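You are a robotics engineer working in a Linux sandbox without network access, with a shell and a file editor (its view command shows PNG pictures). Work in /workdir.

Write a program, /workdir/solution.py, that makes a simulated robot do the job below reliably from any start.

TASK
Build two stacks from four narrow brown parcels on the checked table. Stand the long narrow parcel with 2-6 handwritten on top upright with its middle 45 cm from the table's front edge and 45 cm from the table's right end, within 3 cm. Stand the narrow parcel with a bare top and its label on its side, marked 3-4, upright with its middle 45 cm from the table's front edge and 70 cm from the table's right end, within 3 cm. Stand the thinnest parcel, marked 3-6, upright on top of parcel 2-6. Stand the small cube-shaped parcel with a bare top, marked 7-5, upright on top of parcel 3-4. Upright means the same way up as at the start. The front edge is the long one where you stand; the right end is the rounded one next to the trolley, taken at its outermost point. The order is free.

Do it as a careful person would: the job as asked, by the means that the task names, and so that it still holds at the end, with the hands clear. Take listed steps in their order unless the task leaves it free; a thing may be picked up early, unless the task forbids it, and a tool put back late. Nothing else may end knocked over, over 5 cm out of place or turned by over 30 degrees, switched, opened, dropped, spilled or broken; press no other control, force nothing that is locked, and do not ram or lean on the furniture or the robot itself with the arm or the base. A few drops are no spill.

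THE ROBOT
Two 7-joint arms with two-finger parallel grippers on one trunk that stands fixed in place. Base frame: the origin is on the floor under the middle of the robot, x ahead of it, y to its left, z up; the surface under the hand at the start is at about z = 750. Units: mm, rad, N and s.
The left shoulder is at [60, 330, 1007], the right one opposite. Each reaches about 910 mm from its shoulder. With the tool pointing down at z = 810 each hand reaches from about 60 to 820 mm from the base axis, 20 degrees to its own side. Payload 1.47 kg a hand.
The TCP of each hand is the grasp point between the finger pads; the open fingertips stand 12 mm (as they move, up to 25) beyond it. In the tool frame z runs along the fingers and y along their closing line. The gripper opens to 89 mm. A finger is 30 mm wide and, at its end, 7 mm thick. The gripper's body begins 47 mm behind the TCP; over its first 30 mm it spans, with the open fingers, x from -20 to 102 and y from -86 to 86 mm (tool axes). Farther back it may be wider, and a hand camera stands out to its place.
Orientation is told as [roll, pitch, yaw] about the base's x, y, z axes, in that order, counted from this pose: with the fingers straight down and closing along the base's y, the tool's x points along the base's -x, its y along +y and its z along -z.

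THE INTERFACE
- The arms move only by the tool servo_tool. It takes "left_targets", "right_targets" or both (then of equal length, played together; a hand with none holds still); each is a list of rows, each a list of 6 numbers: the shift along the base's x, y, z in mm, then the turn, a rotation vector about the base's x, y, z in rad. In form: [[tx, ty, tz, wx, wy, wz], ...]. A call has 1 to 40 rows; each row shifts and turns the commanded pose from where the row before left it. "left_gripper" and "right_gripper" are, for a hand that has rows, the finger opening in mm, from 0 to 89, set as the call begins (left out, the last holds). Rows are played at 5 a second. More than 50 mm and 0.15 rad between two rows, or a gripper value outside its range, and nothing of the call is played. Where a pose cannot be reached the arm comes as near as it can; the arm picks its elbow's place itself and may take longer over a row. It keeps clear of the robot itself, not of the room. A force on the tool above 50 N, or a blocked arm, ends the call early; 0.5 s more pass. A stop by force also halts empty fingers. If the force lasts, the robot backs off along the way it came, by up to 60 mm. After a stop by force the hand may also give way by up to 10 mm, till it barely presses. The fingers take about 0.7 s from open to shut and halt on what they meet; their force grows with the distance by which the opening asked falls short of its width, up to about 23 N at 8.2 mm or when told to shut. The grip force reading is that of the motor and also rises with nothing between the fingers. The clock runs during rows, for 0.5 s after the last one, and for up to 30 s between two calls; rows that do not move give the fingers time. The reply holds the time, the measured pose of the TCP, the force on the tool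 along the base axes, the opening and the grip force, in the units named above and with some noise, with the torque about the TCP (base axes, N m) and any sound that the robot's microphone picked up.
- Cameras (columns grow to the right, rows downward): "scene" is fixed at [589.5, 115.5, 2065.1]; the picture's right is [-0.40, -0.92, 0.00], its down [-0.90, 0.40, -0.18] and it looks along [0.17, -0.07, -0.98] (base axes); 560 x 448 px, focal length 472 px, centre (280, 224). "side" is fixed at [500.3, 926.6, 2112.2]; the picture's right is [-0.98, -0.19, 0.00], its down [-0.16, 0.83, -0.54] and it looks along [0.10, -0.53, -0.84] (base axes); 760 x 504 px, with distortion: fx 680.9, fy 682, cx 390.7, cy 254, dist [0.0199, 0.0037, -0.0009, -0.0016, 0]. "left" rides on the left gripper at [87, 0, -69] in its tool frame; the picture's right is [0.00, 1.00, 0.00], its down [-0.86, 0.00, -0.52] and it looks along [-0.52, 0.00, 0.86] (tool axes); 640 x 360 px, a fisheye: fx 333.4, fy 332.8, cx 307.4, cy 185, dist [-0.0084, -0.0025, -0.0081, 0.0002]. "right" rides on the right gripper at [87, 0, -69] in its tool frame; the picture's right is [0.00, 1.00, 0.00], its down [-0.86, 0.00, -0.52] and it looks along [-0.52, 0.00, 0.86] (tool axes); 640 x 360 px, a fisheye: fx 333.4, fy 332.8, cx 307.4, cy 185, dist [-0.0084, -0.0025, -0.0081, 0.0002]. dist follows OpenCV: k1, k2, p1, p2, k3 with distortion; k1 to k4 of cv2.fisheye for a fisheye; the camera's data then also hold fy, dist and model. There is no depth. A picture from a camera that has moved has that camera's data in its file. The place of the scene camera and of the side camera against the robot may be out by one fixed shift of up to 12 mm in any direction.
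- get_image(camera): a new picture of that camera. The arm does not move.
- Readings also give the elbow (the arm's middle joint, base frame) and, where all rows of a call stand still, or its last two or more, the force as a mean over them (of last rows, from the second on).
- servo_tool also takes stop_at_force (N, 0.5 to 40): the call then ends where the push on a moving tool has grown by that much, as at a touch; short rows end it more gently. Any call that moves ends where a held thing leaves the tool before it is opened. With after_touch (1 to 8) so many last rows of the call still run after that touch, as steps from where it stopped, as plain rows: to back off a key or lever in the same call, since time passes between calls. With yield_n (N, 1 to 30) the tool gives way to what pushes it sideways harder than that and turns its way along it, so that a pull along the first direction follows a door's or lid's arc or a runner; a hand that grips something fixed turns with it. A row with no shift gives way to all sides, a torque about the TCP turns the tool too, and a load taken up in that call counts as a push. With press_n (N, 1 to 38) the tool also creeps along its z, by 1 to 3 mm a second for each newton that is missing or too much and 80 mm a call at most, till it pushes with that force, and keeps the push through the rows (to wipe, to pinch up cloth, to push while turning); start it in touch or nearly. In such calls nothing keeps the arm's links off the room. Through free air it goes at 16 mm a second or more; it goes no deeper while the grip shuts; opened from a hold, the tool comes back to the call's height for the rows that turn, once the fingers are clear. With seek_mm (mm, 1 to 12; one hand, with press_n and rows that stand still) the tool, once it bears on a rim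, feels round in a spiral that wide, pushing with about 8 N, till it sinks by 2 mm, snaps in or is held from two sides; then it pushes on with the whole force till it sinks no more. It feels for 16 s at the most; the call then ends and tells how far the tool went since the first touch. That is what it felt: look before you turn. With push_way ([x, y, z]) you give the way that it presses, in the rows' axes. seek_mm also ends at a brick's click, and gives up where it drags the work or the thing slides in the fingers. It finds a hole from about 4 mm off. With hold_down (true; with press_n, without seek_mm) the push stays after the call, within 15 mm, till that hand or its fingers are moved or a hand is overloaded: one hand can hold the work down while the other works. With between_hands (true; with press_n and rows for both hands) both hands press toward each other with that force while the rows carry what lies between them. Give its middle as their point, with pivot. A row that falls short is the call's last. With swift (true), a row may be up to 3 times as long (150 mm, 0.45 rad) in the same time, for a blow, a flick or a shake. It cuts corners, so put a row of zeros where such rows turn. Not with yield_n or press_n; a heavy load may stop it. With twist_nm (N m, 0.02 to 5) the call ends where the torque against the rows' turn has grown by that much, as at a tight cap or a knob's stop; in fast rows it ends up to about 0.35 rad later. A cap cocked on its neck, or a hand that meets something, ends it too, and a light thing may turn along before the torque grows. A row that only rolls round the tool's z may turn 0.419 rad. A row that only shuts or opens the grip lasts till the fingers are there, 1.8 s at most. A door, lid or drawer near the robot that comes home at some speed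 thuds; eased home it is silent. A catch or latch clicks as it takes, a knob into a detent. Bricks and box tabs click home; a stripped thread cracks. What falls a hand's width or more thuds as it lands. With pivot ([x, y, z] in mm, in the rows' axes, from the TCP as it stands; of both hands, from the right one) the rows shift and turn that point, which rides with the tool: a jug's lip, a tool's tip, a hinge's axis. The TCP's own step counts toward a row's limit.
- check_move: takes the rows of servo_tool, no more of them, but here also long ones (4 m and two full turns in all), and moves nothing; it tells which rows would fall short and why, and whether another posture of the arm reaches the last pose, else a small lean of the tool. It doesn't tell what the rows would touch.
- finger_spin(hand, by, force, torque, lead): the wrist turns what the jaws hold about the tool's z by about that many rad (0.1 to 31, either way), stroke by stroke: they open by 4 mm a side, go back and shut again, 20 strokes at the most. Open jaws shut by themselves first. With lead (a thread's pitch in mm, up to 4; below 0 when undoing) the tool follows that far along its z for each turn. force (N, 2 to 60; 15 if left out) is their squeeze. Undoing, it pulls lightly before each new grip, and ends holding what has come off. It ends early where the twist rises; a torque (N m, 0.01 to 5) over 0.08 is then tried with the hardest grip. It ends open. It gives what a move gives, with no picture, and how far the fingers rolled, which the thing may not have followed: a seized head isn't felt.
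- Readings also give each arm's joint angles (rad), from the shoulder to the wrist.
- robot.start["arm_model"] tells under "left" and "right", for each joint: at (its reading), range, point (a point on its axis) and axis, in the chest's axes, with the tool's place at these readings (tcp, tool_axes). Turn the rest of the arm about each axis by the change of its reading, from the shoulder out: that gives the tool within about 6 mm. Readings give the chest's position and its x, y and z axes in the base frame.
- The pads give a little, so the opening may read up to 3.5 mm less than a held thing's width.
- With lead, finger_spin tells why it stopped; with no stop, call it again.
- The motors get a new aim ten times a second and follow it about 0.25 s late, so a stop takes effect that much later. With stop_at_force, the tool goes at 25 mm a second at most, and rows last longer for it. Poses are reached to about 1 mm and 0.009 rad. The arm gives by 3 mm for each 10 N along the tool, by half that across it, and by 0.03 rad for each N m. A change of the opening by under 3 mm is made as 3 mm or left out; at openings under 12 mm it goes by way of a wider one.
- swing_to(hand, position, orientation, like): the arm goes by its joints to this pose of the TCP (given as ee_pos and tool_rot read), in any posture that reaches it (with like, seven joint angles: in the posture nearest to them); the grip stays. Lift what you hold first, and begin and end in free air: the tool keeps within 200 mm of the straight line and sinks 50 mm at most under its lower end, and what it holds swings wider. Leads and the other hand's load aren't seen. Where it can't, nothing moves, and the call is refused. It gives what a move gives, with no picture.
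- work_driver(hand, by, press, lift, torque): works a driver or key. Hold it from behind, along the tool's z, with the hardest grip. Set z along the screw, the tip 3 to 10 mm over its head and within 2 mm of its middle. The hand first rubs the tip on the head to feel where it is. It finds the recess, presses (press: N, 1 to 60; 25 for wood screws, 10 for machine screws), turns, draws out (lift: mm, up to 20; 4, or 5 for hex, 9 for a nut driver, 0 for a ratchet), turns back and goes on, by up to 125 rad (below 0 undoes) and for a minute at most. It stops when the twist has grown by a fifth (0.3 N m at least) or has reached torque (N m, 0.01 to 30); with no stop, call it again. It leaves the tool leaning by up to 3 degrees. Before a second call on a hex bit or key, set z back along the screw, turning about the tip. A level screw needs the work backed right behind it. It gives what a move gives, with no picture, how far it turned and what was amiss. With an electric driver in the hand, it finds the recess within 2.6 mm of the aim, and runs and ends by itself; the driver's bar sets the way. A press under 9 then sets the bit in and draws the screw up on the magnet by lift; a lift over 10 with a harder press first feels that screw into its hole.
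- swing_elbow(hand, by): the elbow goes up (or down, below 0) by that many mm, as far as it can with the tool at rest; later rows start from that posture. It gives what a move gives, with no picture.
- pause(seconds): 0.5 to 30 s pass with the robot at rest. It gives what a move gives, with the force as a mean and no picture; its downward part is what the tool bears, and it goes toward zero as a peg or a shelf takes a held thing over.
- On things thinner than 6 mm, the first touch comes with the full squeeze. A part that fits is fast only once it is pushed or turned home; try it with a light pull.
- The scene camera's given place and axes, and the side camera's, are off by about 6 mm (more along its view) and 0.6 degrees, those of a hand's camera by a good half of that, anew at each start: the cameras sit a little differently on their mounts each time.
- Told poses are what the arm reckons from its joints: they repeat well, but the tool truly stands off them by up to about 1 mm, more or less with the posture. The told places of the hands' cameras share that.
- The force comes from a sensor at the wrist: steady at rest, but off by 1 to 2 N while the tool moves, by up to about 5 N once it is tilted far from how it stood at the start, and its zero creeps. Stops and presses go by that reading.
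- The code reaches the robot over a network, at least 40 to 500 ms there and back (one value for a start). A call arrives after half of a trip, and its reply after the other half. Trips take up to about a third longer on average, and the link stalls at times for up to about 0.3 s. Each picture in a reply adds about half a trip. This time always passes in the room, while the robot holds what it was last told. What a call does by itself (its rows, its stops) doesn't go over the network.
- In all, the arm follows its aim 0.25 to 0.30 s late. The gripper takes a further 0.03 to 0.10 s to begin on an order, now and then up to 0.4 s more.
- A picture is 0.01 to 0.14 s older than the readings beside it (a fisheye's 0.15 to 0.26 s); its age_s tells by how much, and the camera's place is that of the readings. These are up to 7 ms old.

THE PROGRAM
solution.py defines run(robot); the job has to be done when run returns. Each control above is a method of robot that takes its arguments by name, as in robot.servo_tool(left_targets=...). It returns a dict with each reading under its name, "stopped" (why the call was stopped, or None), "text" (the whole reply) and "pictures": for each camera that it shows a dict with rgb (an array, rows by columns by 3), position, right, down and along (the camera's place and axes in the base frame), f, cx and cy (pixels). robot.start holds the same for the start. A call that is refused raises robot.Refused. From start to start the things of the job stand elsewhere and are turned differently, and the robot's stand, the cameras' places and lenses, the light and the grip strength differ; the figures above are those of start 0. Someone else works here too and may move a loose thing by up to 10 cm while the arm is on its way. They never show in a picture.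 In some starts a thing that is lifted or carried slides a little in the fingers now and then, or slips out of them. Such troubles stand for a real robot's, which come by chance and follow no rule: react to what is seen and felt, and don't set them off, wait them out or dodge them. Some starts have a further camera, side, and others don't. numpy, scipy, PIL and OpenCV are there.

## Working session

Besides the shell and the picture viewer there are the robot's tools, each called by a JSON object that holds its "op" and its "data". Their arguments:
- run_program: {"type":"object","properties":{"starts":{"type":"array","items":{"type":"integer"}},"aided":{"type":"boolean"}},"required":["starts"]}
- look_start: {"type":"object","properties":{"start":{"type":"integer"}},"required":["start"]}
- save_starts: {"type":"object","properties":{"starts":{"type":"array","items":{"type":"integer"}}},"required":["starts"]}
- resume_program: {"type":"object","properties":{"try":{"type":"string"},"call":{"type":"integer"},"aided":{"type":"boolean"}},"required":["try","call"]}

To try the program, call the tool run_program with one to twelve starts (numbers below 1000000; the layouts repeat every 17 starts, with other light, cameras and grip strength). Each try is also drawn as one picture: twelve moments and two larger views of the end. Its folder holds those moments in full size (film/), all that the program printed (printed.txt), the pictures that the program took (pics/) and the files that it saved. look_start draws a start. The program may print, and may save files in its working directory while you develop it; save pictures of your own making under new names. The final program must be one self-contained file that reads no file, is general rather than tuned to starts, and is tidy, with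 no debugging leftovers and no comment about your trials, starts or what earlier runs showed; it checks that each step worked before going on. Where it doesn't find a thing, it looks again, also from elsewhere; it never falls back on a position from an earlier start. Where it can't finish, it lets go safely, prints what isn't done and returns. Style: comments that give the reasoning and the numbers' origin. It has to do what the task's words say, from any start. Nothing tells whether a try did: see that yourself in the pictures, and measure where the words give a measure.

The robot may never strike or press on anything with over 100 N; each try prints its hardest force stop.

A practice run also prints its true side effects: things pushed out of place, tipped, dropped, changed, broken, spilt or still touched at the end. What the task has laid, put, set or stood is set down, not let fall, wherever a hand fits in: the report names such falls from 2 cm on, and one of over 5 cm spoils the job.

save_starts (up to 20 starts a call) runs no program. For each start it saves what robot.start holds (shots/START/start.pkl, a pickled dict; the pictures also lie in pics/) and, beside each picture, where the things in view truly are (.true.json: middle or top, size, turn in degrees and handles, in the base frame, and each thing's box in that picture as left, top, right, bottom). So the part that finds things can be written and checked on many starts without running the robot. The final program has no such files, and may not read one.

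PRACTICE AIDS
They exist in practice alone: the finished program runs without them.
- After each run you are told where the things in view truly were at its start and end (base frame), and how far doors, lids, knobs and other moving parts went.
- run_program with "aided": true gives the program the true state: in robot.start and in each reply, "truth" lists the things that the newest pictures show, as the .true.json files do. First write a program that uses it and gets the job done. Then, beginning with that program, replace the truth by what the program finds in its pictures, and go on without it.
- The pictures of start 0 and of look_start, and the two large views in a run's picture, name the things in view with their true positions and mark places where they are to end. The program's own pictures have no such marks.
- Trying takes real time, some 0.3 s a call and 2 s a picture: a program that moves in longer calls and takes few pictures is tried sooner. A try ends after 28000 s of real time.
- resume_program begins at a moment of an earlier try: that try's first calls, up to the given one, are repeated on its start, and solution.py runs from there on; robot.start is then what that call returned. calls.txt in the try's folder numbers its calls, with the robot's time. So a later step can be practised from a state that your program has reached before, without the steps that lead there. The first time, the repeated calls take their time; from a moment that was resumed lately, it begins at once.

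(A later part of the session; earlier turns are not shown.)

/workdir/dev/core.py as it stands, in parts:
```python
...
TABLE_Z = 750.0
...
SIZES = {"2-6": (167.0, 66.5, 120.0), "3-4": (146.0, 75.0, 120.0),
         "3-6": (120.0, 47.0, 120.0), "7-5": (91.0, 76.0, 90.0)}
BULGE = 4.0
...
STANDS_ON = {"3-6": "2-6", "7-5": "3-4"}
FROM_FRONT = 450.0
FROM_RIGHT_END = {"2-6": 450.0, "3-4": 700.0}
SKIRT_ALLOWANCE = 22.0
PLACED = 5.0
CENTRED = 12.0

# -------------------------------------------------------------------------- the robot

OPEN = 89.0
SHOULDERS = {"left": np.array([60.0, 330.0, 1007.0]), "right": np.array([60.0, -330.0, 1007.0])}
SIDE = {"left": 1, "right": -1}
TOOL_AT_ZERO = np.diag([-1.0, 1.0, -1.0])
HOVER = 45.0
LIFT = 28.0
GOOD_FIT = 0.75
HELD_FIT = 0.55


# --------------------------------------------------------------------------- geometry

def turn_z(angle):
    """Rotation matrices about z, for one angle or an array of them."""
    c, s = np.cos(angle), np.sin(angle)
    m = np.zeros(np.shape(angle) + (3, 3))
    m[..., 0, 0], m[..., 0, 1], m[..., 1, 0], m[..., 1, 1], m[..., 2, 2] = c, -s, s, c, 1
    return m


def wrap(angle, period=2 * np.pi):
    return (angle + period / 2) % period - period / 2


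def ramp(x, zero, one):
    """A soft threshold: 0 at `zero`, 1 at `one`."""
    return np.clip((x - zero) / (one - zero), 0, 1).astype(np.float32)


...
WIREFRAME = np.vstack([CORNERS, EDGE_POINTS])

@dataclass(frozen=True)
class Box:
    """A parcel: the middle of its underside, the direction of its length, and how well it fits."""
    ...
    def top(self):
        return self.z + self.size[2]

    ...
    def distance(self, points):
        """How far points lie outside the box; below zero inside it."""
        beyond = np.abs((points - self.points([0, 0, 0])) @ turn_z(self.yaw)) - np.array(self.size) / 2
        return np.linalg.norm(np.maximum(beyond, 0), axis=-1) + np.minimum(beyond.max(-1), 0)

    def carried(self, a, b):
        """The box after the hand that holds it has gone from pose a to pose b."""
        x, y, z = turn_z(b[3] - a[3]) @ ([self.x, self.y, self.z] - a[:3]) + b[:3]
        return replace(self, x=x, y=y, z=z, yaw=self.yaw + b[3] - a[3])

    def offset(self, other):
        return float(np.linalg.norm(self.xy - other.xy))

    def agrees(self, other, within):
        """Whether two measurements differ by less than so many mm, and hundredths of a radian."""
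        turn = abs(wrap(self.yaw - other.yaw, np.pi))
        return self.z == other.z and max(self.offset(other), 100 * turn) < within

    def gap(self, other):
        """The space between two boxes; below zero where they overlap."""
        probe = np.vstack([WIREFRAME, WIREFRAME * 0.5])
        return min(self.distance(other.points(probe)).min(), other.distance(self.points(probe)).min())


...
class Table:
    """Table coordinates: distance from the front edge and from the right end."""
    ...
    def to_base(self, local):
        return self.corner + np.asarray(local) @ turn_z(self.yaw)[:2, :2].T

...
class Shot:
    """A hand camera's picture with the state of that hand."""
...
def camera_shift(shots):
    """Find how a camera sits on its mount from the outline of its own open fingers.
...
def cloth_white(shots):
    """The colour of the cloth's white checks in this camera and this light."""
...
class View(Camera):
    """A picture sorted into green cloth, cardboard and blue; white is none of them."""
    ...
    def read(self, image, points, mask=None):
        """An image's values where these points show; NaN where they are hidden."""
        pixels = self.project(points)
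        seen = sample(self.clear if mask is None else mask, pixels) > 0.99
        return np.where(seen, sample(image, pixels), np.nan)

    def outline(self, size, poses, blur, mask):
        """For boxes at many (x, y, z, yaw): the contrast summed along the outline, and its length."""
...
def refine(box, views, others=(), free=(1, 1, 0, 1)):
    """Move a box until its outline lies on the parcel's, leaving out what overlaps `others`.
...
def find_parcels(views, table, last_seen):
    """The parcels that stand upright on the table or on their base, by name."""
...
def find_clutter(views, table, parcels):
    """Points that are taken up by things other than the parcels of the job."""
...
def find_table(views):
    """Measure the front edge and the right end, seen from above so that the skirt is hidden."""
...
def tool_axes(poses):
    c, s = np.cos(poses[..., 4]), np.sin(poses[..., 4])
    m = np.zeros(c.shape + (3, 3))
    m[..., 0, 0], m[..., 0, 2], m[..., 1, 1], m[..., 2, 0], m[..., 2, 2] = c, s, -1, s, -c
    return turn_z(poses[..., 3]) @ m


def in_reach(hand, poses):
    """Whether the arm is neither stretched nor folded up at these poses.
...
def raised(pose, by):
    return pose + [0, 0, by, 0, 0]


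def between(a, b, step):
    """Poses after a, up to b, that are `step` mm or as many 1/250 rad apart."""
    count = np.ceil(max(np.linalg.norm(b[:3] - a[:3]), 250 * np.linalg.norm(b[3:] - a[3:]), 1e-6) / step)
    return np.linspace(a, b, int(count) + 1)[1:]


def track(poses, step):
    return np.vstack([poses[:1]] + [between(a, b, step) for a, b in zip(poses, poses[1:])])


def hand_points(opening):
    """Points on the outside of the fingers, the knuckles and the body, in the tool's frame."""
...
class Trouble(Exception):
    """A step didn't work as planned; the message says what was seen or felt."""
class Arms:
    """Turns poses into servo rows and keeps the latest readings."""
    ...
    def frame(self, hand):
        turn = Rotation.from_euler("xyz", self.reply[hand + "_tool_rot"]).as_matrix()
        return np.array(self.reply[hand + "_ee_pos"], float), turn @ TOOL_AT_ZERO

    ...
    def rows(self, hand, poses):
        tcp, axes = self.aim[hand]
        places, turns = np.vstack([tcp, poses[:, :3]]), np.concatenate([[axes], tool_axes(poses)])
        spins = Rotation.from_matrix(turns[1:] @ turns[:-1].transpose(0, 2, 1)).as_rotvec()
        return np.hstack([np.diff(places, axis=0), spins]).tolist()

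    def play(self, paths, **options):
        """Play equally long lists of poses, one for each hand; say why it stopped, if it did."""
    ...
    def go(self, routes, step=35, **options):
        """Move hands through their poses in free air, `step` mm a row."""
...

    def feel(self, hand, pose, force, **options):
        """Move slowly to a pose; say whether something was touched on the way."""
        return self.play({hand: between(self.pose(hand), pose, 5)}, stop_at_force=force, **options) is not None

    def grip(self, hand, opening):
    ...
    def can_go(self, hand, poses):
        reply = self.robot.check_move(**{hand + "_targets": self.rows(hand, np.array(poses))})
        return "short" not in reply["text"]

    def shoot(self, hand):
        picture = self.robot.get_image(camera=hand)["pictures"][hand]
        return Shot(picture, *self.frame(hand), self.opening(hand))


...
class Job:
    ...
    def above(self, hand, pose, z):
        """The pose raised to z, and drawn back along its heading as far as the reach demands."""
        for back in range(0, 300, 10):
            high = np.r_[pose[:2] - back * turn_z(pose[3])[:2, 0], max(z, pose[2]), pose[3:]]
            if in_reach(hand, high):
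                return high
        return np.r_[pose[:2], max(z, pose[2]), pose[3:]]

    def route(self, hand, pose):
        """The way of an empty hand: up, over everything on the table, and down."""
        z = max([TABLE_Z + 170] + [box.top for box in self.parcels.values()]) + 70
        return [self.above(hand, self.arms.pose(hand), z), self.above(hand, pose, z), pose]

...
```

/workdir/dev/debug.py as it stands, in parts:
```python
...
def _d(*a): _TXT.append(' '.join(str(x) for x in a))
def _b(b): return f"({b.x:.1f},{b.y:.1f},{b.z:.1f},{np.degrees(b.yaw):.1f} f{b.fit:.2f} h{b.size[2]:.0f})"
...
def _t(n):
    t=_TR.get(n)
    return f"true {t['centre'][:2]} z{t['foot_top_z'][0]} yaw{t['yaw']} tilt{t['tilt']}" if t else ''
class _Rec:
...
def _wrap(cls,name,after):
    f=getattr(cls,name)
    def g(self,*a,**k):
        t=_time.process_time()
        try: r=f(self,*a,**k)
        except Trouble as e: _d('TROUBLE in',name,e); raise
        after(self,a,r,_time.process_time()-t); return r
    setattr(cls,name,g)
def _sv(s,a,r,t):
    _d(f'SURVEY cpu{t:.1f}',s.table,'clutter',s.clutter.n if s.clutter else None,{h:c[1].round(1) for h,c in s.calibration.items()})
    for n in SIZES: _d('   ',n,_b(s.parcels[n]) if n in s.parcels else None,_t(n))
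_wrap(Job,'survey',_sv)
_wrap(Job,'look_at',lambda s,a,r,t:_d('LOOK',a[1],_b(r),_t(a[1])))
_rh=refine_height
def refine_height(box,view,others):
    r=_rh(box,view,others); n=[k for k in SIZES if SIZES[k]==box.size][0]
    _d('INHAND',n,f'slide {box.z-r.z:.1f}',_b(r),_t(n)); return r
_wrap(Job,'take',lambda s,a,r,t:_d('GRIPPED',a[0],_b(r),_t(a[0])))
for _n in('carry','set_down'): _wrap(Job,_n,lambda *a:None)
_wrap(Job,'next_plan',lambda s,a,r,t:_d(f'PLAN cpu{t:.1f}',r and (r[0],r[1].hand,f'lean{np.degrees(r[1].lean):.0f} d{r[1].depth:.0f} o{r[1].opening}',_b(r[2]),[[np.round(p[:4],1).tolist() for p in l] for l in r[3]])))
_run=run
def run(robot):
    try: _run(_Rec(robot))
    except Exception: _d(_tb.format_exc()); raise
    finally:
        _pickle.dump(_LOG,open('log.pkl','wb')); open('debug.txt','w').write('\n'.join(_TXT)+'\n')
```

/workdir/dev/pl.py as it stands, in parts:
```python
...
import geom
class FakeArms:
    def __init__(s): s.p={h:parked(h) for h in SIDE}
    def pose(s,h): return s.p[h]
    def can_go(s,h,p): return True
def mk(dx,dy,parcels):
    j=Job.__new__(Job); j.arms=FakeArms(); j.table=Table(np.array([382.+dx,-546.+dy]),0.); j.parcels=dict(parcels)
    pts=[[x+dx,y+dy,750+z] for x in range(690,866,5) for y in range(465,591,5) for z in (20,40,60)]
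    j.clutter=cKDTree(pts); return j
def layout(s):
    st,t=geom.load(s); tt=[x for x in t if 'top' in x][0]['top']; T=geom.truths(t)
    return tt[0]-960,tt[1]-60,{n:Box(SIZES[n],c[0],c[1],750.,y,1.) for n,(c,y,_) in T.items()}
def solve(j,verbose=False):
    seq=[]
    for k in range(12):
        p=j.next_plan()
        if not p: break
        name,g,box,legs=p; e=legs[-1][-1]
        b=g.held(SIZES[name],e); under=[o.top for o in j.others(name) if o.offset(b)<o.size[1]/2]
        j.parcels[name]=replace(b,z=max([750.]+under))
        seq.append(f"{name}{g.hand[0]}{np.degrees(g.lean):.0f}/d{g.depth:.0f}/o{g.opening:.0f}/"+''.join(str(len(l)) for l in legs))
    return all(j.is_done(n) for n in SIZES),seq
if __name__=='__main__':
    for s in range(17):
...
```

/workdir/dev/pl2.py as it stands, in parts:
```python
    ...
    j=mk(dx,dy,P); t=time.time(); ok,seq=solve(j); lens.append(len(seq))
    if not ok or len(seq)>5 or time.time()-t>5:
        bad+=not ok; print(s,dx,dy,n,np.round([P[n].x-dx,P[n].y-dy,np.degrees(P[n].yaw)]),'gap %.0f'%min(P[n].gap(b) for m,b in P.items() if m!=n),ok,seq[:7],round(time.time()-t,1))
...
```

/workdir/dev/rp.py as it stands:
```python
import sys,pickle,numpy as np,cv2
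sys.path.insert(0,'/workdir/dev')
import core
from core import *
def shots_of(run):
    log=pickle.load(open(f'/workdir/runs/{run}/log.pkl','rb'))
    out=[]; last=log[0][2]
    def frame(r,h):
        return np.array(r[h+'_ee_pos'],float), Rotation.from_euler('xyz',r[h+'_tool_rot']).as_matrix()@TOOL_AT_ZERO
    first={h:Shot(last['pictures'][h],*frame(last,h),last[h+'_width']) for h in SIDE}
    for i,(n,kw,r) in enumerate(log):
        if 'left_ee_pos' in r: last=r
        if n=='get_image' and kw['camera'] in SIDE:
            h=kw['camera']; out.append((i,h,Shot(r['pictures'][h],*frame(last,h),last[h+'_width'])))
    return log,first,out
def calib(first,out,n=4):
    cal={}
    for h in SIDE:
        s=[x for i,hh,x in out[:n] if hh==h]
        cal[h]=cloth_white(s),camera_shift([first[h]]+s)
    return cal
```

```bash
cd /workdir/dev; cp core.py core_v1.py; python - <<'E'
s=open('core.py').read()
a=s.index("@dataclass(frozen=True)\nclass Grasp:")
s=s[:a]+'''# --------------------------------------------------------------------------- planning

@dataclass(frozen=True)
class Grasp:
    """A hold across a parcel's width, over its middle, with the TCP `depth` below its top."""
    hand: str
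    lean: float
    depth: float
    opening: float

    def pose(self, box):
        return np.array([box.x, box.y, box.top - self.depth, box.yaw, self.lean])

    def hover(self, box):
        return raised(self.pose(box), self.depth + HOVER)

    def held(self, size, pose):
        return Box(size, pose[0], pose[1], pose[2] + self.depth - size[2], pose[3])


@dataclass(frozen=True)
class Move:
    """One parcel's way from `box` to `target`; each leg is a list of the hand's poses."""
    name: str
    grasp: Grasp
    box: Box
    legs: list
    target: Box


@dataclass(frozen=True)
class Scene:
    """What stands where, and the moves that are possible from there."""
    table: Table
    clutter: cKDTree
    parcels: dict

    def with_parcel(self, name, box):
        return replace(self, parcels={**self.parcels, name: box})

    def others(self, name):
        return [box for other, box in self.parcels.items() if other != name]

    def goal(self, name):
        if name in STANDS_ON:
            base = self.parcels[STANDS_ON[name]]
            return Box(SIZES[name], base.x, base.y, base.top, wrap(base.yaw, np.pi))
        place = self.table.to_base([FROM_FRONT - TO_MID_SKIRT, FROM_RIGHT_END[name]])
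        return Box(SIZES[name], *place, TABLE_Z, self.table.yaw)

    def is_due(self, name):
        """Whether a parcel's place is ready for it: a load has to wait for its base."""
        return name in self.parcels and (name not in STANDS_ON or self.is_done(STANDS_ON[name]))

    def is_done(self, name):
        if not self.is_due(name):
            return False
        box, goal = self.parcels[name], self.goal(name)
        return box.z == goal.z and box.offset(goal) < (CENTRED if name in STANDS_ON else PLACED)

    def clearance(self, name, grasp, poses, loaded):
        """The least distance, up to 50 mm, from the hand and any load in it to other things."""
        size = SIZES[name]
        hand = hand_points(size[1] + BULGE if loaded else grasp.opening)
        points = np.einsum("nij,kj->nki", tool_axes(poses), hand)
        if loaded:
            underside = grasp.held(size, np.zeros(5)).points(WIREFRAME[WIREFRAME[:, 2] == -1])
            points = np.hstack([points, np.einsum("nij,kj->nki", turn_z(poses[:, 3]), underside)])
        points = (points + poses[:, None, :3]).reshape(-1, 3)
        to_clutter = self.clutter.query(points, distance_upper_bound=50)[0].min()
        return min([50, to_clutter] + [box.distance(points).min() - BULGE / 2 for box in self.others(name)])

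    def grasps(self, name, target):
        """Grasps that reach the parcel and the target and touch nothing else, best first.

        Each comes with the parcel's box, whose yaw is then the hand's heading.
        """
        box = self.parcels[name]
        openings = sorted({OPEN} | {min(OPEN, box.size[1] + BULGE + play) for play in (12, 6)}, reverse=True)
        for hand in sorted(SIDE, key=lambda hand: -SIDE[hand] * (box.y + target.y)):
            outward = np.arctan2(*(box.xy - SHOULDERS[hand][:2])[::-1])
            turn = wrap(box.yaw - outward, np.pi)
            # Up to 2 rad to either side of straight outward, the wrist is well off its stops.
            headings = [outward + by for by in (turn, turn - np.pi * np.sign(turn)) if abs(by) < 2]
            for heading, lean in itertools.product(headings, LEANS):
                start = replace(box, yaw=heading)
                # The body's lower edge, 47 mm behind the TCP and 20 mm off the axis, stays 5 mm over the top.
                deepest = Grasp(hand, lean, 47 * np.cos(lean) - 20 * np.sin(lean) - 5, OPEN)
                ends = [deepest.pose(start), deepest.pose(target)]
                if not in_reach(hand, np.array(ends + [deepest.hover(start), raised(ends[1], LIFT + 15)])).all():
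                    continue
                for depth, opening in itertools.product(np.arange(deepest.depth, 10, -4), openings):
                    grasp = Grasp(hand, lean, depth, opening)
                    if self.clearance(name, grasp, np.array([grasp.pose(start), grasp.pose(target)]), False) > 3:
                        yield grasp, start
                        break

    def level_way(self, name, grasp, start, end):
        """The shortest way on one level, with a corner if need be, that keeps off other things."""
        wanted = min(25, self.clearance(name, grasp, np.array([start, end]), True) - 1)
        ways = [[start, end]]
        for angle, length in itertools.product(start[3] + np.radians(range(0, 360, 30)), range(50, 351, 50)):
            corner = start + [length * np.cos(angle), length * np.sin(angle), 0, 0, 0]
            ways += [[start, corner, end], [start, corner, np.r_[corner[:3], end[3:]], end]]
        for way in sorted(ways, key=lambda way: sum(map(travel, way, way[1:]))):
            poses = track(way, 15)
            if (wanted > 0 and in_reach(grasp.hand, poses).all() and self.table.holds(poses[:, :2], 50).all()
                    and self.clearance(name, grasp, poses, True) >= wanted):
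                return way[1:]
        return None

    def legs(self, name, grasp, box, target):
        """The carry from the lifted parcel to over the target, or None.

        A parcel travels low, where a slip does no harm.  A load climbs only beside its base,
        with room enough around it to be taken up again should it fall.
        """
        start, end = raised(grasp.pose(box), LIFT), raised(grasp.pose(target), LIFT)
        if target.z <= box.z:
            way = self.level_way(name, grasp, start, np.r_[end[:2], start[2], end[3:]])
            if way:
                return [way]
        else:
            across = turn_z(target.yaw)[:, 1]
            for side in sorted((1, -1), key=lambda side: -side * (start[:3] - end[:3]) @ across):
                for apart in range(90, 191, 10):
                    beside = np.r_[end[:3] + side * apart * across, end[3:]]
                    foot = np.r_[beside[:2], start[2], end[3:]]
                    if self.clearance(name, grasp, track([foot, beside], 15), True) > 40:
                        way = in_reach(grasp.hand, beside) and self.level_way(name, grasp, start, foot)
                        if way and self.clearance(name, grasp, track([beside, end], 15), True) > 15:
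                            return [way, [beside], [end]]
                        break
        # With no way round, it goes over the other things.
        for height in range(40, 281, 40):
            way = [raised(start, height), np.r_[end[:2], start[2] + height, end[3:]]]
            poses = track(way, 15)
            if (way[1][2] >= end[2] and in_reach(grasp.hand, poses).all()
                    and self.clearance(name, grasp, poses, True) > 22):
                return [way[:1], way[1:]]
        return None

    def moves(self, name, target):
        """Ways to bring a parcel to a target, best first."""
        if all(target.gap(box) > 5 for box in self.others(name) if box.top > target.z):
            for grasp, box in itertools.islice(self.grasps(name, target), 10):
                legs = self.legs(name, grasp, box, target)
                if legs:
                    yield Move(name, grasp, box, legs, target)

    def moves_aside(self, name):
        """Moves to the nearest free places that leave room for a hand beside the parcel."""
        box = self.parcels[name]
        keep_off = self.others(name) + [self.goal(base) for base in FROM_RIGHT_END]
        spots = [Box(box.size, *self.table.to_base(local), TABLE_Z, self.table.yaw)
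                 for local in itertools.product(range(140, 421, 40), range(200, 901, 50))]
        free = (spot for spot in sorted(spots, key=box.offset)
                if spot.offset(box) > 30 and all(spot.gap(other) > 70 for other in keep_off)
                and self.clutter.query(spot.points(WIREFRAME))[0].min() > 70)
        for spot in itertools.islice(free, 3):
            yield from self.moves(name, spot)

    def futures(self, detours, can_do=lambda move: True, last=None):
        """The scenes that can be reached with so many moves aside, each with the first move to it."""
        bare = [name for name, box in self.parcels.items()
                if not any(other.z == box.top and other.offset(box) < 80 for other in self.others(name))]
        options = [(self.moves(name, self.goal(name)), detours) for name in SIZES
                   if name in bare and self.is_due(name) and not self.is_done(name)]
        options += [(self.moves_aside(name), detours - 1) for name in sorted(bare, key=self.is_done)
                    if detours and name != last]
        for moves, detours_left in options:
            move = next(filter(can_do, moves), None)
            if move:
                after = self.with_parcel(move.name, move.target)
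                yield move, after
                yield from ((move, later) for _, later in after.futures(detours_left, last=move.name))

    def next_move(self, can_do):
        """The first move of the sequence that gets the most done with the fewest detours, or None."""
        most = sum(STANDS_ON.get(name, name) in self.parcels for name in self.parcels)
        best, done = None, sum(map(self.is_done, SIZES))
        futures = (future for detours in range(4) for future in itertools.islice(self.futures(detours, can_do), 100))
        for move, scene in futures if done < most else ():
            if sum(map(scene.is_done, SIZES)) > done:
                best, done = move, sum(map(scene.is_done, SIZES))
            if done == most:
                break
        return best


# ------------------------------------------------------------------------------ doing

class Job:
    def __init__(self, robot):
        self.arms = Arms(robot)
        self.first_shots = {hand: self.arms.shot(hand, robot.start) for hand in SIDE}
        self.calibration = {}
        self.scene = Scene(None, None, {})

    def view(self, hand):
        return View(self.arms.shoot(hand), *self.calibration[hand])

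    def survey(self):
        """Find the table and all parcels, looking from further places while one is missing."""
        views, table, parcels = [], self.scene.table, {}
        for lookouts in LOOKOUTS:
            shots = {hand: [] for hand in SIDE}
            for pose in lookouts:
                self.arms.go({hand: self.route(hand, mirrored(hand, pose)) for hand in SIDE},
                             left_gripper=OPEN, right_gripper=OPEN)
                for hand in SIDE:
                    shots[hand].append(self.arms.shoot(hand))
            for hand in SIDE:
                if hand not in self.calibration:
                    shift = camera_shift([self.first_shots[hand]] + shots[hand])
                    self.calibration[hand] = cloth_white(shots[hand]), shift
                views += [View(shot, *self.calibration[hand]) for shot in shots[hand]]
            table = table or find_table(views)
            if table:
                parcels = find_parcels(views, table, self.scene.parcels)
                if len(parcels) == len(SIZES):
                    break
        if not table:
            raise Trouble("the table's edges don't show")
        # A look from close by is the more exact one, so it stands where the survey agrees with it.
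        for name, box in self.scene.parcels.items():
            if name in parcels and box.agrees(parcels[name], 7):
                parcels[name] = box
        self.scene = Scene(table, cKDTree(find_clutter(views, table, parcels.values())), parcels)

    def look_at(self, view, name, expected, hiding=()):
        """Measure a parcel from close by; it has to be about where it is expected."""
        seen = refine(expected, [view], hiding or self.scene.others(name))
        if seen.fit < GOOD_FIT or not seen.agrees(expected, 15):
            raise Trouble(f"parcel {name} isn't where it was expected")
        return seen

    def route(self, hand, pose):
        """The way of an empty hand: up, 70 mm over the parcels and anything as tall, and down."""
        z = max([TABLE_Z + 170] + [box.top for box in self.scene.parcels.values()]) + 70
        return [above(hand, self.arms.pose(hand), z), above(hand, pose, z), pose]

    def can_do(self, move):
        """Ask the robot whether its arm can follow a move."""
        grasp, grip = move.grasp, move.grasp.pose(move.box)
        poses = self.route(grasp.hand, grasp.hover(move.box)) + [grip, raised(grip, LIFT)]
        return self.arms.can_go(grasp.hand, poses + sum(move.legs, []) + [grasp.pose(move.target)])

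    def holds(self, move):
        """The opening tells; 6 mm cover the pads' give and a parcel's uneven sides."""
        return abs(self.arms.opening(move.grasp.hand) - move.box.size[1] - BULGE / 2) < 6

    def take(self, move):
        """Aim from just above the parcel until two looks agree, then feel down and grip."""
        name, grasp, box, hand, arms = move.name, move.grasp, move.box, move.grasp.hand, self.arms
        arms.go({each: self.route(each, grasp.hover(box) if each == hand else mirrored(each, PARKED)) for each in SIDE})
        for _ in range(4):
            aimed, box = box, self.look_at(self.view(hand), name, box)
            if box.agrees(aimed, 3):
                break
            arms.go({hand: [grasp.hover(box)]}, 10)
        else:
            raise Trouble(f"parcel {name} doesn't keep still")
        # The fingertips reach up to 25 mm beyond the TCP.
        arms.go({hand: [raised(grasp.pose(box), grasp.depth + 32)]}, 10, **{hand + "_gripper": grasp.opening})
        if arms.feel(hand, grasp.pose(box)):
            raise Trouble(f"the fingers touched something on their way down to parcel {name}")
        arms.grip(hand, 0)
        # The carried parcel is compared with how it looks now, which cancels the camera's errors.
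        gripped = refine(box, [self.view(hand)], self.scene.others(name), free=(0, 1, 1, 1))
        if not self.holds(move) or gripped.fit < HELD_FIT:
            arms.grip(hand, grasp.opening)
            raise Trouble(f"parcel {name} isn't squarely between the fingers")
        return gripped

    def carry(self, move, gripped, stops):
        """Lift the parcel and carry it for as long as it hangs well; note where each leg begins."""
        name, hand, arms = move.name, move.grasp.hand, self.arms
        start, slide = arms.pose(hand), 0.0
        legs = [[raised(start, LIFT)]] + move.legs
        for number, leg in enumerate(legs, 1):
            stops.append(arms.pose(hand))
            arms.go({hand: [raised(pose, slide) for pose in leg]}, 20)
            if not self.holds(move):
                raise Trouble(f"parcel {name} has slipped out")
            if number == len(legs):
                return
            view, expected = self.view(hand), gripped.carried(start, arms.pose(hand))
            seen = refine_height(expected, view, self.scene.others(name))
            slide = max(0.0, expected.z - seen.z)
            # The pads reach 16 mm or more below the TCP, so this leaves them 20 mm to hold on to.
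            if seen.fit < HELD_FIT or slide > move.grasp.depth - 4:
                print(f"Parcel {name} has slid in the fingers; setting it down for a new grip")
                return
            if number == len(legs) - 1 and move.target.z > TABLE_Z and seen.offset(move.target) < 200:
                self.look_at(view, STANDS_ON[name], self.scene.parcels[STANDS_ON[name]], [seen])

    def set_down(self, move):
        """Lower the held parcel until what is under it bears it, and let go."""
        grasp, hand, arms = move.grasp, move.grasp.hand, self.arms
        box = grasp.held(move.box.size, arms.pose(hand))
        under = [other.top for other in self.scene.others(move.name) if other.offset(box) < other.size[1] / 2]
        box = replace(box, z=max([TABLE_Z] + under))
        rest = grasp.pose(box)
        # A parcel that hung 50 mm lower than it was gripped would have left the fingers.
        if arms.pose(hand)[2] > rest[2] + 60:
            arms.go({hand: [raised(rest, 50)]}, 15)
        if not arms.feel(hand, raised(rest, -15)):
            raise Trouble(f"nothing bears parcel {move.name}")
        arms.grip(hand, grasp.opening)
        return box

    def make(self, move):
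        """Take a parcel, carry it, set it down and see where it stands."""
        hand, arms, stops = move.grasp.hand, self.arms, []
        gripped = self.take(move)
        try:
            self.carry(move, gripped, stops)
            box = self.set_down(move)
        except Trouble:
            # Never open in the air: go back to where the last leg began, and down from there.
            if self.holds(move):
                arms.go({hand: [raised(arms.pose(hand), 15), stops[-1]]}, 15)
                self.set_down(move)
            arms.grip(hand, move.grasp.opening)
            raise
        arms.go({hand: [above(hand, arms.pose(hand), box.top + 90)]}, 20)
        if move.grasp.opening < OPEN:
            arms.grip(hand, OPEN)
        self.scene = self.scene.with_parcel(move.name, self.look_at(self.view(hand), move.name, box))

    def run(self):
        """Make one move after the other; look everything over first, after any trouble, and last."""
        in_doubt, moved = True, False
        for _ in range(30):
            try:
                if in_doubt:
                    self.survey()
                    in_doubt = moved = False
                move = self.scene.next_move(self.can_do)
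                if move:
                    moved = True
                    self.make(move)
                elif moved:
                    in_doubt = True
                else:
                    break
            except Trouble as trouble:
                print(f"Looking again: {trouble}")
                in_doubt = True
        try:
            self.arms.go({hand: self.route(hand, mirrored(hand, PARKED)) for hand in SIDE})
        except Trouble as trouble:
            print(f"The hands aren't parked: {trouble}")
        missing = [name for name in SIZES if in_doubt or not self.scene.is_done(name)]
        print("Not seen in place: parcel " + ", ".join(missing) if missing else "Both stacks stand in place.")


def run(robot):
    Job(robot).run()
'''
s=s.replace('''def between(a, b, step):
    """Poses after a, up to b, that are `step` mm or as many 1/250 rad apart."""
    count = np.ceil(max(np.linalg.norm(b[:3] - a[:3]), 250 * np.linalg.norm(b[3:] - a[3:]), 1e-6) / step)
    return np.linspace(a, b, int(count) + 1)[1:]
''','''def above(hand, pose, z):
    """The pose raised to z, and drawn back against its heading as far as the reach demands."""
    high = np.r_[pose[:2], max(z, pose[2]), pose[3:]]
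    back = high - np.outer(range(0, 300, 10), [np.cos(pose[3]), np.sin(pose[3]), 0, 0, 0])
    return back[np.argmax(in_reach(hand, back))]


def mirrored(hand, pose):
    """A pose of the left hand, for either hand."""
    return np.array(pose) * [1, SIDE[hand], 1, SIDE[hand], 1]


def travel(a, b):
    """The way between two poses in mm; a radian counts as 250, so 35 mm keep to a row's 0.15 rad."""
    return max(np.linalg.norm(b[:3] - a[:3]), 250 * np.linalg.norm(b[3:] - a[3:]), 1e-6)


def between(a, b, step):
    """Poses after a, up to b, that are at most `step` apart."""
    return np.linspace(a, b, int(np.ceil(travel(a, b) / step)) + 1)[1:]
''')
s=s.replace('''    def feel(self, hand, pose, force, **options):
        """Move slowly to a pose; say whether something was touched on the way."""
        return self.play({hand: between(self.pose(hand), pose, 5)}, stop_at_force=force, **options) is not None
''','''    def feel(self, hand, pose):
        """Move slowly to a pose; say whether something was touched on the way.

        4 N is more than any of the parcels weighs, and than the sensor's error in motion.
        """
        return self.play({hand: between(self.pose(hand), pose, 5)}, stop_at_force=4) is not None
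''')
s=s.replace('''        reply = self.robot.check_move(**{hand + "_targets": self.rows(hand, np.array(poses))})
        return "short" not in reply["text"]

    def shoot(self, hand):
        picture = self.robot.get_image(camera=hand)["pictures"][hand]
        return Shot(picture, *self.frame(hand), self.opening(hand))
''','''        rows = self.rows(hand, track([self.pose(hand)] + poses, 150)[1:])
        try:
            return "short" not in self.robot.check_move(**{hand + "_targets": rows})["text"]
        except self.robot.Refused:
            return False

    def shot(self, hand, reply):
        return Shot(reply["pictures"][hand], *self.frame(hand), self.opening(hand))

    def shoot(self, hand):
        return self.shot(hand, self.robot.get_image(camera=hand))
''')
a=s.index("FROM_FRONT = 450.0"); b=s.index("# --------------------------------------------------------------------------- geometry")
s=s[:a]+'''FROM_FRONT = 450.0
FROM_RIGHT_END = {"2-6": 450.0, "3-4": 700.0}
# In front, the cloth's skirt flares out some 40 mm beyond the top, and either can be taken for
# the table's edge.  Measured from halfway between them, a stack is within 30 mm of both.
TO_MID_SKIRT = 22.0
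# That leaves 9 mm for errors; a base further off than PLACED is set again.
PLACED = 5.0
# A load this far off its base's middle is still a third of the way to that base's side.
CENTRED = 12.0

# -------------------------------------------------------------------------- the robot

OPEN = 89.0
SHOULDERS = {"left": np.array([60.0, 330.0, 1007.0]), "right": np.array([60.0, -330.0, 1007.0])}
SIDE = {"left": 1, "right": -1}
TOOL_AT_ZERO = np.diag([-1.0, 1.0, -1.0])
# The stacks are only in reach with the fingers leaning forward.  From 20 degrees on the camera
# also looks about straight down; the more lean, the shallower the grip.
LEANS = np.radians([*np.arange(20, 48, 2.5), 15, 10, 5, 0])
# From this height over a parcel's top its outline is in the picture and the fingers are clear.
HOVER = 45.0
# Carrying height: room for a parcel to slide, and no fall to speak of if it slips out.
LIFT = 28.0
# Poses of the left hand as (x, y, z, heading, lean); the right hand mirrors them.  In each pair of
# lookouts the first shows the front edge and the front row, the second the right end and the stacks.
PARKED = (440, 350, 1130, 0, 0.35)
LOOKOUTS = (((560, 190, 1150, 0, 0.35), (690, 230, 1150, 0, 0.70)),
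            ((500, 380, 1170, -0.3, 0.45), (660, 400, 1150, -0.3, 0.70)),
            ((520, 160, 1200, 0.3, 0.50), (640, 170, 1180, 0.3, 0.75)))
# The least contrast across a parcel's outline (see outline_fit): half of what clean cardboard
# gives, and less for a held parcel, which shows only a short piece of its outline.
GOOD_FIT = 0.75
HELD_FIT = 0.55


'''+s[b:]
open('core.py','w').write(s)

d=open('debug.py').read()
a=d.index("def _sv(")
d=d[:a]+'''def _sv(s,a,r,t):
    s0=s; s=s.scene
    _d(f'SURVEY cpu{t:.1f} corner',s.table.corner.round(1),round(s.table.yaw,4),'clutter',s.clutter.n,{h:c[1].round(1).tolist() for h,c in s0.calibration.items()})
    for n in SIZES: _d('   ',n,_b(s.parcels[n]) if n in s.parcels else None,_t(n))
_wrap(Job,'survey',_sv)
_wrap(Job,'look_at',lambda s,a,r,t:_d('LOOK',a[1],_b(r),_t(a[1])))
_rh=refine_height
def refine_height(box,view,others):
    r=_rh(box,view,others); n=[k for k in SIZES if SIZES[k]==box.size][0]
    _d('INHAND',n,f'slide {box.z-r.z:.1f}',_b(r),_t(n)); return r
_wrap(Job,'take',lambda s,a,r,t:_d('GRIPPED',a[0].name,_b(r),_t(a[0].name)))
for _n in('carry','set_down'): _wrap(Job,_n,lambda *a:None)
_wrap(Scene,'next_move',lambda s,a,r,t:_d(f'PLAN cpu{t:.1f}',r and (r.name,r.grasp.hand,f'lean{np.degrees(r.grasp.lean):.0f} d{r.grasp.depth:.0f} o{r.grasp.opening}',[[np.round(p[:3]).astype(int).tolist() for p in l] for l in r.legs])))
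_run=run
def run(robot):
    try: _run(_Rec(robot))
    except Exception: _d(_tb.format_exc()); raise
    finally:
        _pickle.dump(_LOG,open('log.pkl','wb')); open('debug.txt','w').write('\\n'.join(_TXT)+'\\n')
'''
open('debug.py','w').write(d)

p=open('pl.py').read()
a=p.index("class FakeArms"); b=p.index("def layout")
p=p[:a]+'''def mk(dx,dy,parcels):
    pts=[[x+dx,y+dy,750+z] for x in range(690,866,5) for y in range(465,591,5) for z in (20,40,60)]
    return Scene(Table(np.array([382.+dx,-546.+dy]),0.),cKDTree(pts),dict(parcels))
'''+p[b:]
a=p.index("def solve"); b=p.index("if __name__")
p=p[:a]+'''def solve(j):
    seq=[]
    for k in range(12):
        m=j.next_move(lambda m:True)
        if not m: break
        j=j.with_parcel(m.name,m.target); g=m.grasp
        seq.append(f"{m.name}{g.hand[0]}{np.degrees(g.lean):.0f}/d{g.depth:.0f}/o{g.opening:.0f}/"+''.join(str(len(l)) for l in m.legs))
    return all(j.is_done(n) for n in SIZES),seq
'''+p[b:]
open('pl.py','w').write(p)
E
sed -i 's/if not ok or len(seq)>5 or time.time()-t>5/if not ok or time.time()-t>15/' pl2.py
python pl.py; (timeout 500 python pl2.py 0 moved 170 | cut -c1-200| tail -10) & timeout 500 python pl2.py 0 fell 85 | cut -c1-200 | tail -30; wait
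```

```text
0 0.0 0.0 True ['2-6r20/d32/o89/1', '3-4l20/d32/o89/1', '3-6r28/d27/o89/111', '7-5l20/d32/o89/111'] 0.1
1 -50.0 0.0 True ['2-6r20/d32/o89/1', '3-4l20/d32/o89/1', '3-6r20/d32/o89/111', '7-5l20/d32/o89/111'] 0.1
2 -50.0 0.0 True ['2-6r20/d32/o89/1', '3-4l20/d32/o89/1', '3-6r20/d32/o89/111', '7-5l20/d32/o89/111'] 0.1
3 0.0 -50.0 True ['2-6r20/d32/o89/1', '3-4l20/d32/o89/1', '3-6r22/d31/o89/111', '7-5l25/d29/o89/111'] 0.1
4 50.0 0.0 True ['2-6r35/d22/o89/1', '3-4l30/d26/o89/1', '3-6r40/d18/o89/111', '7-5l32/d24/o89/111'] 0.1
5 0.0 50.0 True ['2-6r25/d29/o89/1', '3-4l20/d32/o89/1', '3-6r32/d24/o89/111', '7-5l20/d32/o89/111'] 0.1
6 0.0 0.0 True ['2-6r20/d28/o89/1', '3-4l20/d32/o89/1', '3-6r28/d27/o89/111', '7-5l20/d32/o89/111'] 0.1
7 0.0 0.0 True ['2-6r20/d32/o89/1', '3-4l20/d32/o89/1', '3-6r28/d27/o89/111', '7-5l20/d32/o89/111'] 0.1
8 0.0 -50.0 True ['2-6r20/d32/o89/1', '3-4l20/d32/o89/1', '3-6r22/d31/o89/111', '7-5l25/d29/o89/111'] 0.1
9 0.0 -50.0 True ['2-6r20/d32/o89/1', '3-4l20/d32/o89/1', '3-6r22/d31/o89/111', '7-5l25/d29/o89/111'] 0.1
10 50.0 0.0 True ['2-6r35/d22/o89/1', '3-4l30/d26/o89/1', '3-6r40/d18/o89/111', '7-5l32/d24/o89/111'] 0.1
11 0.0 -50.0 True ['2-6r20/d32/o89/1', '3-4l20/d32/o89/1', '3-6r22/d31/o89/111', '7-5l25/d29/o89/211'] 0.1
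12 -50.0 0.0 True ['2-6r20/d32/o89/1', '3-4l20/d32/o89/1', '3-6r20/d32/o89/111', '7-5l20/d32/o89/111'] 0.1
13 -50.0 50.0 True ['2-6r20/d32/o89/1', '3-4l20/d32/o89/1', '3-6r20/d32/o89/111', '7-5l20/d32/o89/111'] 0.1
14 0.0 0.0 True ['2-6r20/d32/o89/1', '3-4l20/d32/o89/1', '3-6r28/d27/o89/111', '7-5l20/d32/o89/111'] 0.1
15 -50.0 50.0 True ['2-6r20/d32/o89/1', '3-4l20/d32/o89/1', '3-6r20/d32/o89/111', '7-5l20/d32/o89/111'] 0.1
16 0.0 -50.0 True ['2-6r20/d32/o89/1', '3-4l20/d32/o89/1', '3-6r22/d31/o89/111', '7-5l25/d29/o89/111'] 0.1
bad 0 of 170 [  0   0   0   0 168   2]
4 50.0 0.0 3-6 [794. -30.  -3.] gap 6 False [] 1.2
2 -50.0 0.0 7-5 [793. 243.  -8.] gap 7 False ['3-6r20/d32/o89/111'] 10.9
6 0.0 0.0 7-5 [819. 238.  -3.] gap 6 False ['3-6r28/d27/o89/111'] 8.4
4 50.0 0.0 3-6 [829.  30.   3.] gap 61 False [] 2.1
9 0.0 -50.0 3-6 [ 823. -168.   -4.] gap 11 False ['7-5l25/d29/o89/111'] 10.4
16 0.0 -50.0 7-5 [823.  64. -12.] gap 6 False [] 1.8
bad 6 of 85 [ 3 20 30  2 15 15]
```

```bash
cd /workdir; python - <<'E'
s=open('dev/core.py').read()
s=s.replace('''        """The way of an empty hand: up, 70 mm over the parcels and anything as tall, and down."""
        z = max([TABLE_Z + 170] + [box.top for box in self.scene.parcels.values()]) + 70
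        return [above(hand, self.arms.pose(hand), z), above(hand, pose, z), pose]''','''        """The way of an empty hand: up, over everything on the table, and down."""
        return [above(hand, self.arms.pose(hand), TRANSIT_Z), above(hand, pose, TRANSIT_Z), pose]''')
s=s.replace('''LIFT = 28.0
''','''LIFT = 28.0
# An empty hand travels 70 mm over the taller stack.
TRANSIT_Z = TABLE_Z + 240 + 70
''')
open('dev/core.py','w').write(s)
E
cat dev/core.py dev/debug.py > solution.py; python -c "import solution"
```

```text
(no output)
```

{"op": "run_program", "data": {"starts": [1,3,4,8,105,112], "aided": true}}

```text
start 1: the program ran to its end; ended at 118 s after 77 calls; force stops 0; side effects: none; picture: runs/009_start1/film.png
truly, at the start (base frame, mm): parcel middle [496.0, -4.0, 810.0], turned -90.0 degrees; sorting table top [910.0, 60.0, 750.0], turned -90.0 degrees; parcel middle [544.0, 192.0, 810.0], turned -90.0 degrees; parcel middle [530.0, -287.0, 810.0], turned 180.0 degrees; parcel middle [485.0, 365.0, 795.0], turned -106.0 degrees
truly, at the end (base frame, mm): parcel middle [760.0, -96.0, 810.0], turned -90.0 degrees; sorting table top [910.0, 60.0, 750.0], turned -90.0 degrees; parcel middle [758.0, 153.0, 810.0], turned -90.0 degrees; parcel middle [760.0, -96.0, 930.0], turned 180.0 degrees; parcel middle [761.0, 154.0, 915.0], turned -90.0 degrees
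truly, parts that move: scanner trigger slides from 0 (shut) to 5 (open) mm: -0 at the start, -0 to -0 on the way, -0 at the end
Both stacks stand in place.

start 3: the program ran to its end; ended at 140 s after 86 calls; force stops 0; side effects: none; picture: runs/009_start3/film.png
truly, at the start (base frame, mm): parcel middle [612.0, -127.0, 810.0], turned -90.0 degrees; sorting table top [960.0, 10.0, 750.0], turned -90.0 degrees; parcel middle [539.0, 135.0, 810.0], turned -90.0 degrees; parcel middle [584.0, -287.0, 810.0], turned -24.0 degrees; parcel middle [597.0, 269.0, 795.0], turned 174.0 degrees
truly, at the end (base frame, mm): parcel middle [808.0, -143.0, 810.0], turned -90.0 degrees; sorting table top [960.0, 10.0, 750.0], turned -90.0 degrees; parcel middle [809.0, 106.0, 810.0], turned -90.0 degrees; parcel middle [809.0, -142.0, 930.0], turned 0.0 degrees; parcel middle [809.0, 106.0, 915.0], turned -90.0 degrees
truly, parts that move: scanner trigger slides from 0 (shut) to 5 (open) mm: -0 at the start, -0 to -0 on the way, -0 at the end
Looking again: parcel 2-6 isn't where it was expected
Both stacks stand in place.

start 4: the program ran to its end; ended at 153 s after 86 calls; force stops 0; side effects: none; picture: runs/009_start4/film.png
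truly, at the start (base frame, mm): parcel middle [612.0, -37.0, 810.0], turned -90.0 degrees; sorting table top [1010.0, 60.0, 750.0], turned -90.0 degrees; parcel middle [641.0, 132.0, 810.0], turned -90.0 degrees; parcel middle [622.0, -184.0, 810.0], turned 36.0 degrees; parcel middle [590.0, 406.0, 795.0], turned 69.0 degrees
truly, at the end (base frame, mm): parcel middle [859.0, -92.0, 810.0], turned -90.0 degrees; sorting table top [1010.0, 60.0, 750.0], turned -90.0 degrees; parcel middle [860.0, 158.0, 810.0], turned -90.0 degrees; parcel middle [860.0, -94.0, 930.0], turned 0.0 degrees; parcel middle [859.0, 158.0, 915.0], turned 90.0 degrees
truly, parts that move: scanner trigger slides from 0 (shut) to 5 (open) mm: -0 at the start, -0 to -0 on the way, -0 at the end
Looking again: parcel 7-5 isn't where it was expected
Both stacks stand in place.

start 8: the program ran to its end; ended at 157 s after 101 calls; force stops 0; side effects: none; picture: runs/009_start8/film.png
truly, at the start (base frame, mm): parcel middle [610.0, -171.0, 810.0], turned -90.0 degrees; sorting table top [960.0, 10.0, 750.0], turned -90.0 degrees; parcel middle [614.0, 88.0, 810.0], turned -90.0 degrees; parcel middle [598.0, -340.0, 810.0], turned -15.0 degrees; parcel middle [585.0, 339.0, 795.0], turned -179.0 degrees
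truly, at the end (base frame, mm): parcel middle [811.0, -151.0, 810.0], turned -90.0 degrees; sorting table top [960.0, 10.0, 750.0], turned -90.0 degrees; parcel middle [811.0, 98.0, 810.0], turned -90.0 degrees; parcel middle [812.0, -152.0, 930.0], turned 0.0 degrees; parcel middle [809.0, 98.0, 915.0], turned -89.0 degrees
truly, parts that move: scanner trigger slides from 0 (shut) to 5 (open) mm: -0 at the start, -0 to -0 on the way, -0 at the end
Looking again: parcel 2-6 isn't where it was expected
Looking again: the fingers touched something on their way down to parcel 7-5
Both stacks stand in place.

start 105: the program ran to its end; ended at 140 s after 79 calls; force stops 0; side effects: none; picture: runs/009_start105/film.png
truly, at the start (base frame, mm): parcel middle [612.0, -127.0, 810.0], turned -90.0 degrees; sorting table top [960.0, 10.0, 750.0], turned -90.0 degrees; parcel middle [539.0, 135.0, 810.0], turned -90.0 degrees; parcel middle [584.0, -287.0, 810.0], turned -24.0 degrees; parcel middle [597.0, 269.0, 795.0], turned 174.0 degrees
truly, at the end (base frame, mm): parcel middle [810.0, -149.0, 810.0], turned -90.0 degrees; sorting table top [960.0, 10.0, 750.0], turned -90.0 degrees; parcel middle [811.0, 101.0, 810.0], turned -90.0 degrees; parcel middle [809.0, -150.0, 930.0], turned -1.0 degrees; parcel middle [810.0, 100.0, 915.0], turned -90.0 degrees
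truly, parts that move: scanner trigger slides from 0 (shut) to 5 (open) mm: -0 at the start, -0 to -0 on the way, -0 at the end
Both stacks stand in place.

start 112: the program ran to its end; ended at 309 s after 216 calls; force stops 0; side effects: none; picture: runs/009_start112/film.png
truly, at the start (base frame, mm): parcel middle [604.0, -33.0, 810.0], turned -90.0 degrees; sorting table top [1010.0, 60.0, 750.0], turned -90.0 degrees; parcel middle [620.0, 182.0, 810.0], turned -90.0 degrees; parcel middle [610.0, -209.0, 810.0], turned 178.0 degrees; parcel middle [569.0, 349.0, 795.0], turned 44.0 degrees
truly, at the end (base frame, mm): parcel middle [863.0, -92.0, 810.0], turned -91.0 degrees; sorting table top [1010.0, 60.0, 750.0], turned -90.0 degrees; parcel middle [862.0, 158.0, 810.0], turned -90.0 degrees; parcel middle [863.0, -93.0, 930.0], turned 180.0 degrees; parcel middle [863.0, 159.0, 915.0], turned 90.0 degrees
truly, parts that move: scanner trigger slides from 0 (shut) to 5 (open) mm: -0 at the start, -0 to -0 on the way, -0 at the end
Looking again: parcel 2-6 isn't where it was expected
Looking again: parcel 3-4 isn't where it was expected
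Looking again: parcel 3-4 doesn't keep still
Parcel 3-6 has slid in the fingers; setting it down for a new grip
Looking again: parcel 3-6 isn't where it was expected
Looking again: stopped in row 6 (right hand): the held thing left the tool; the commanded pose is now the measured one
Parcel 7-5 has slid in the fingers; setting it down for a new grip
Looking again: parcel 7-5 isn't where it was expected
Both stacks stand in place.
```

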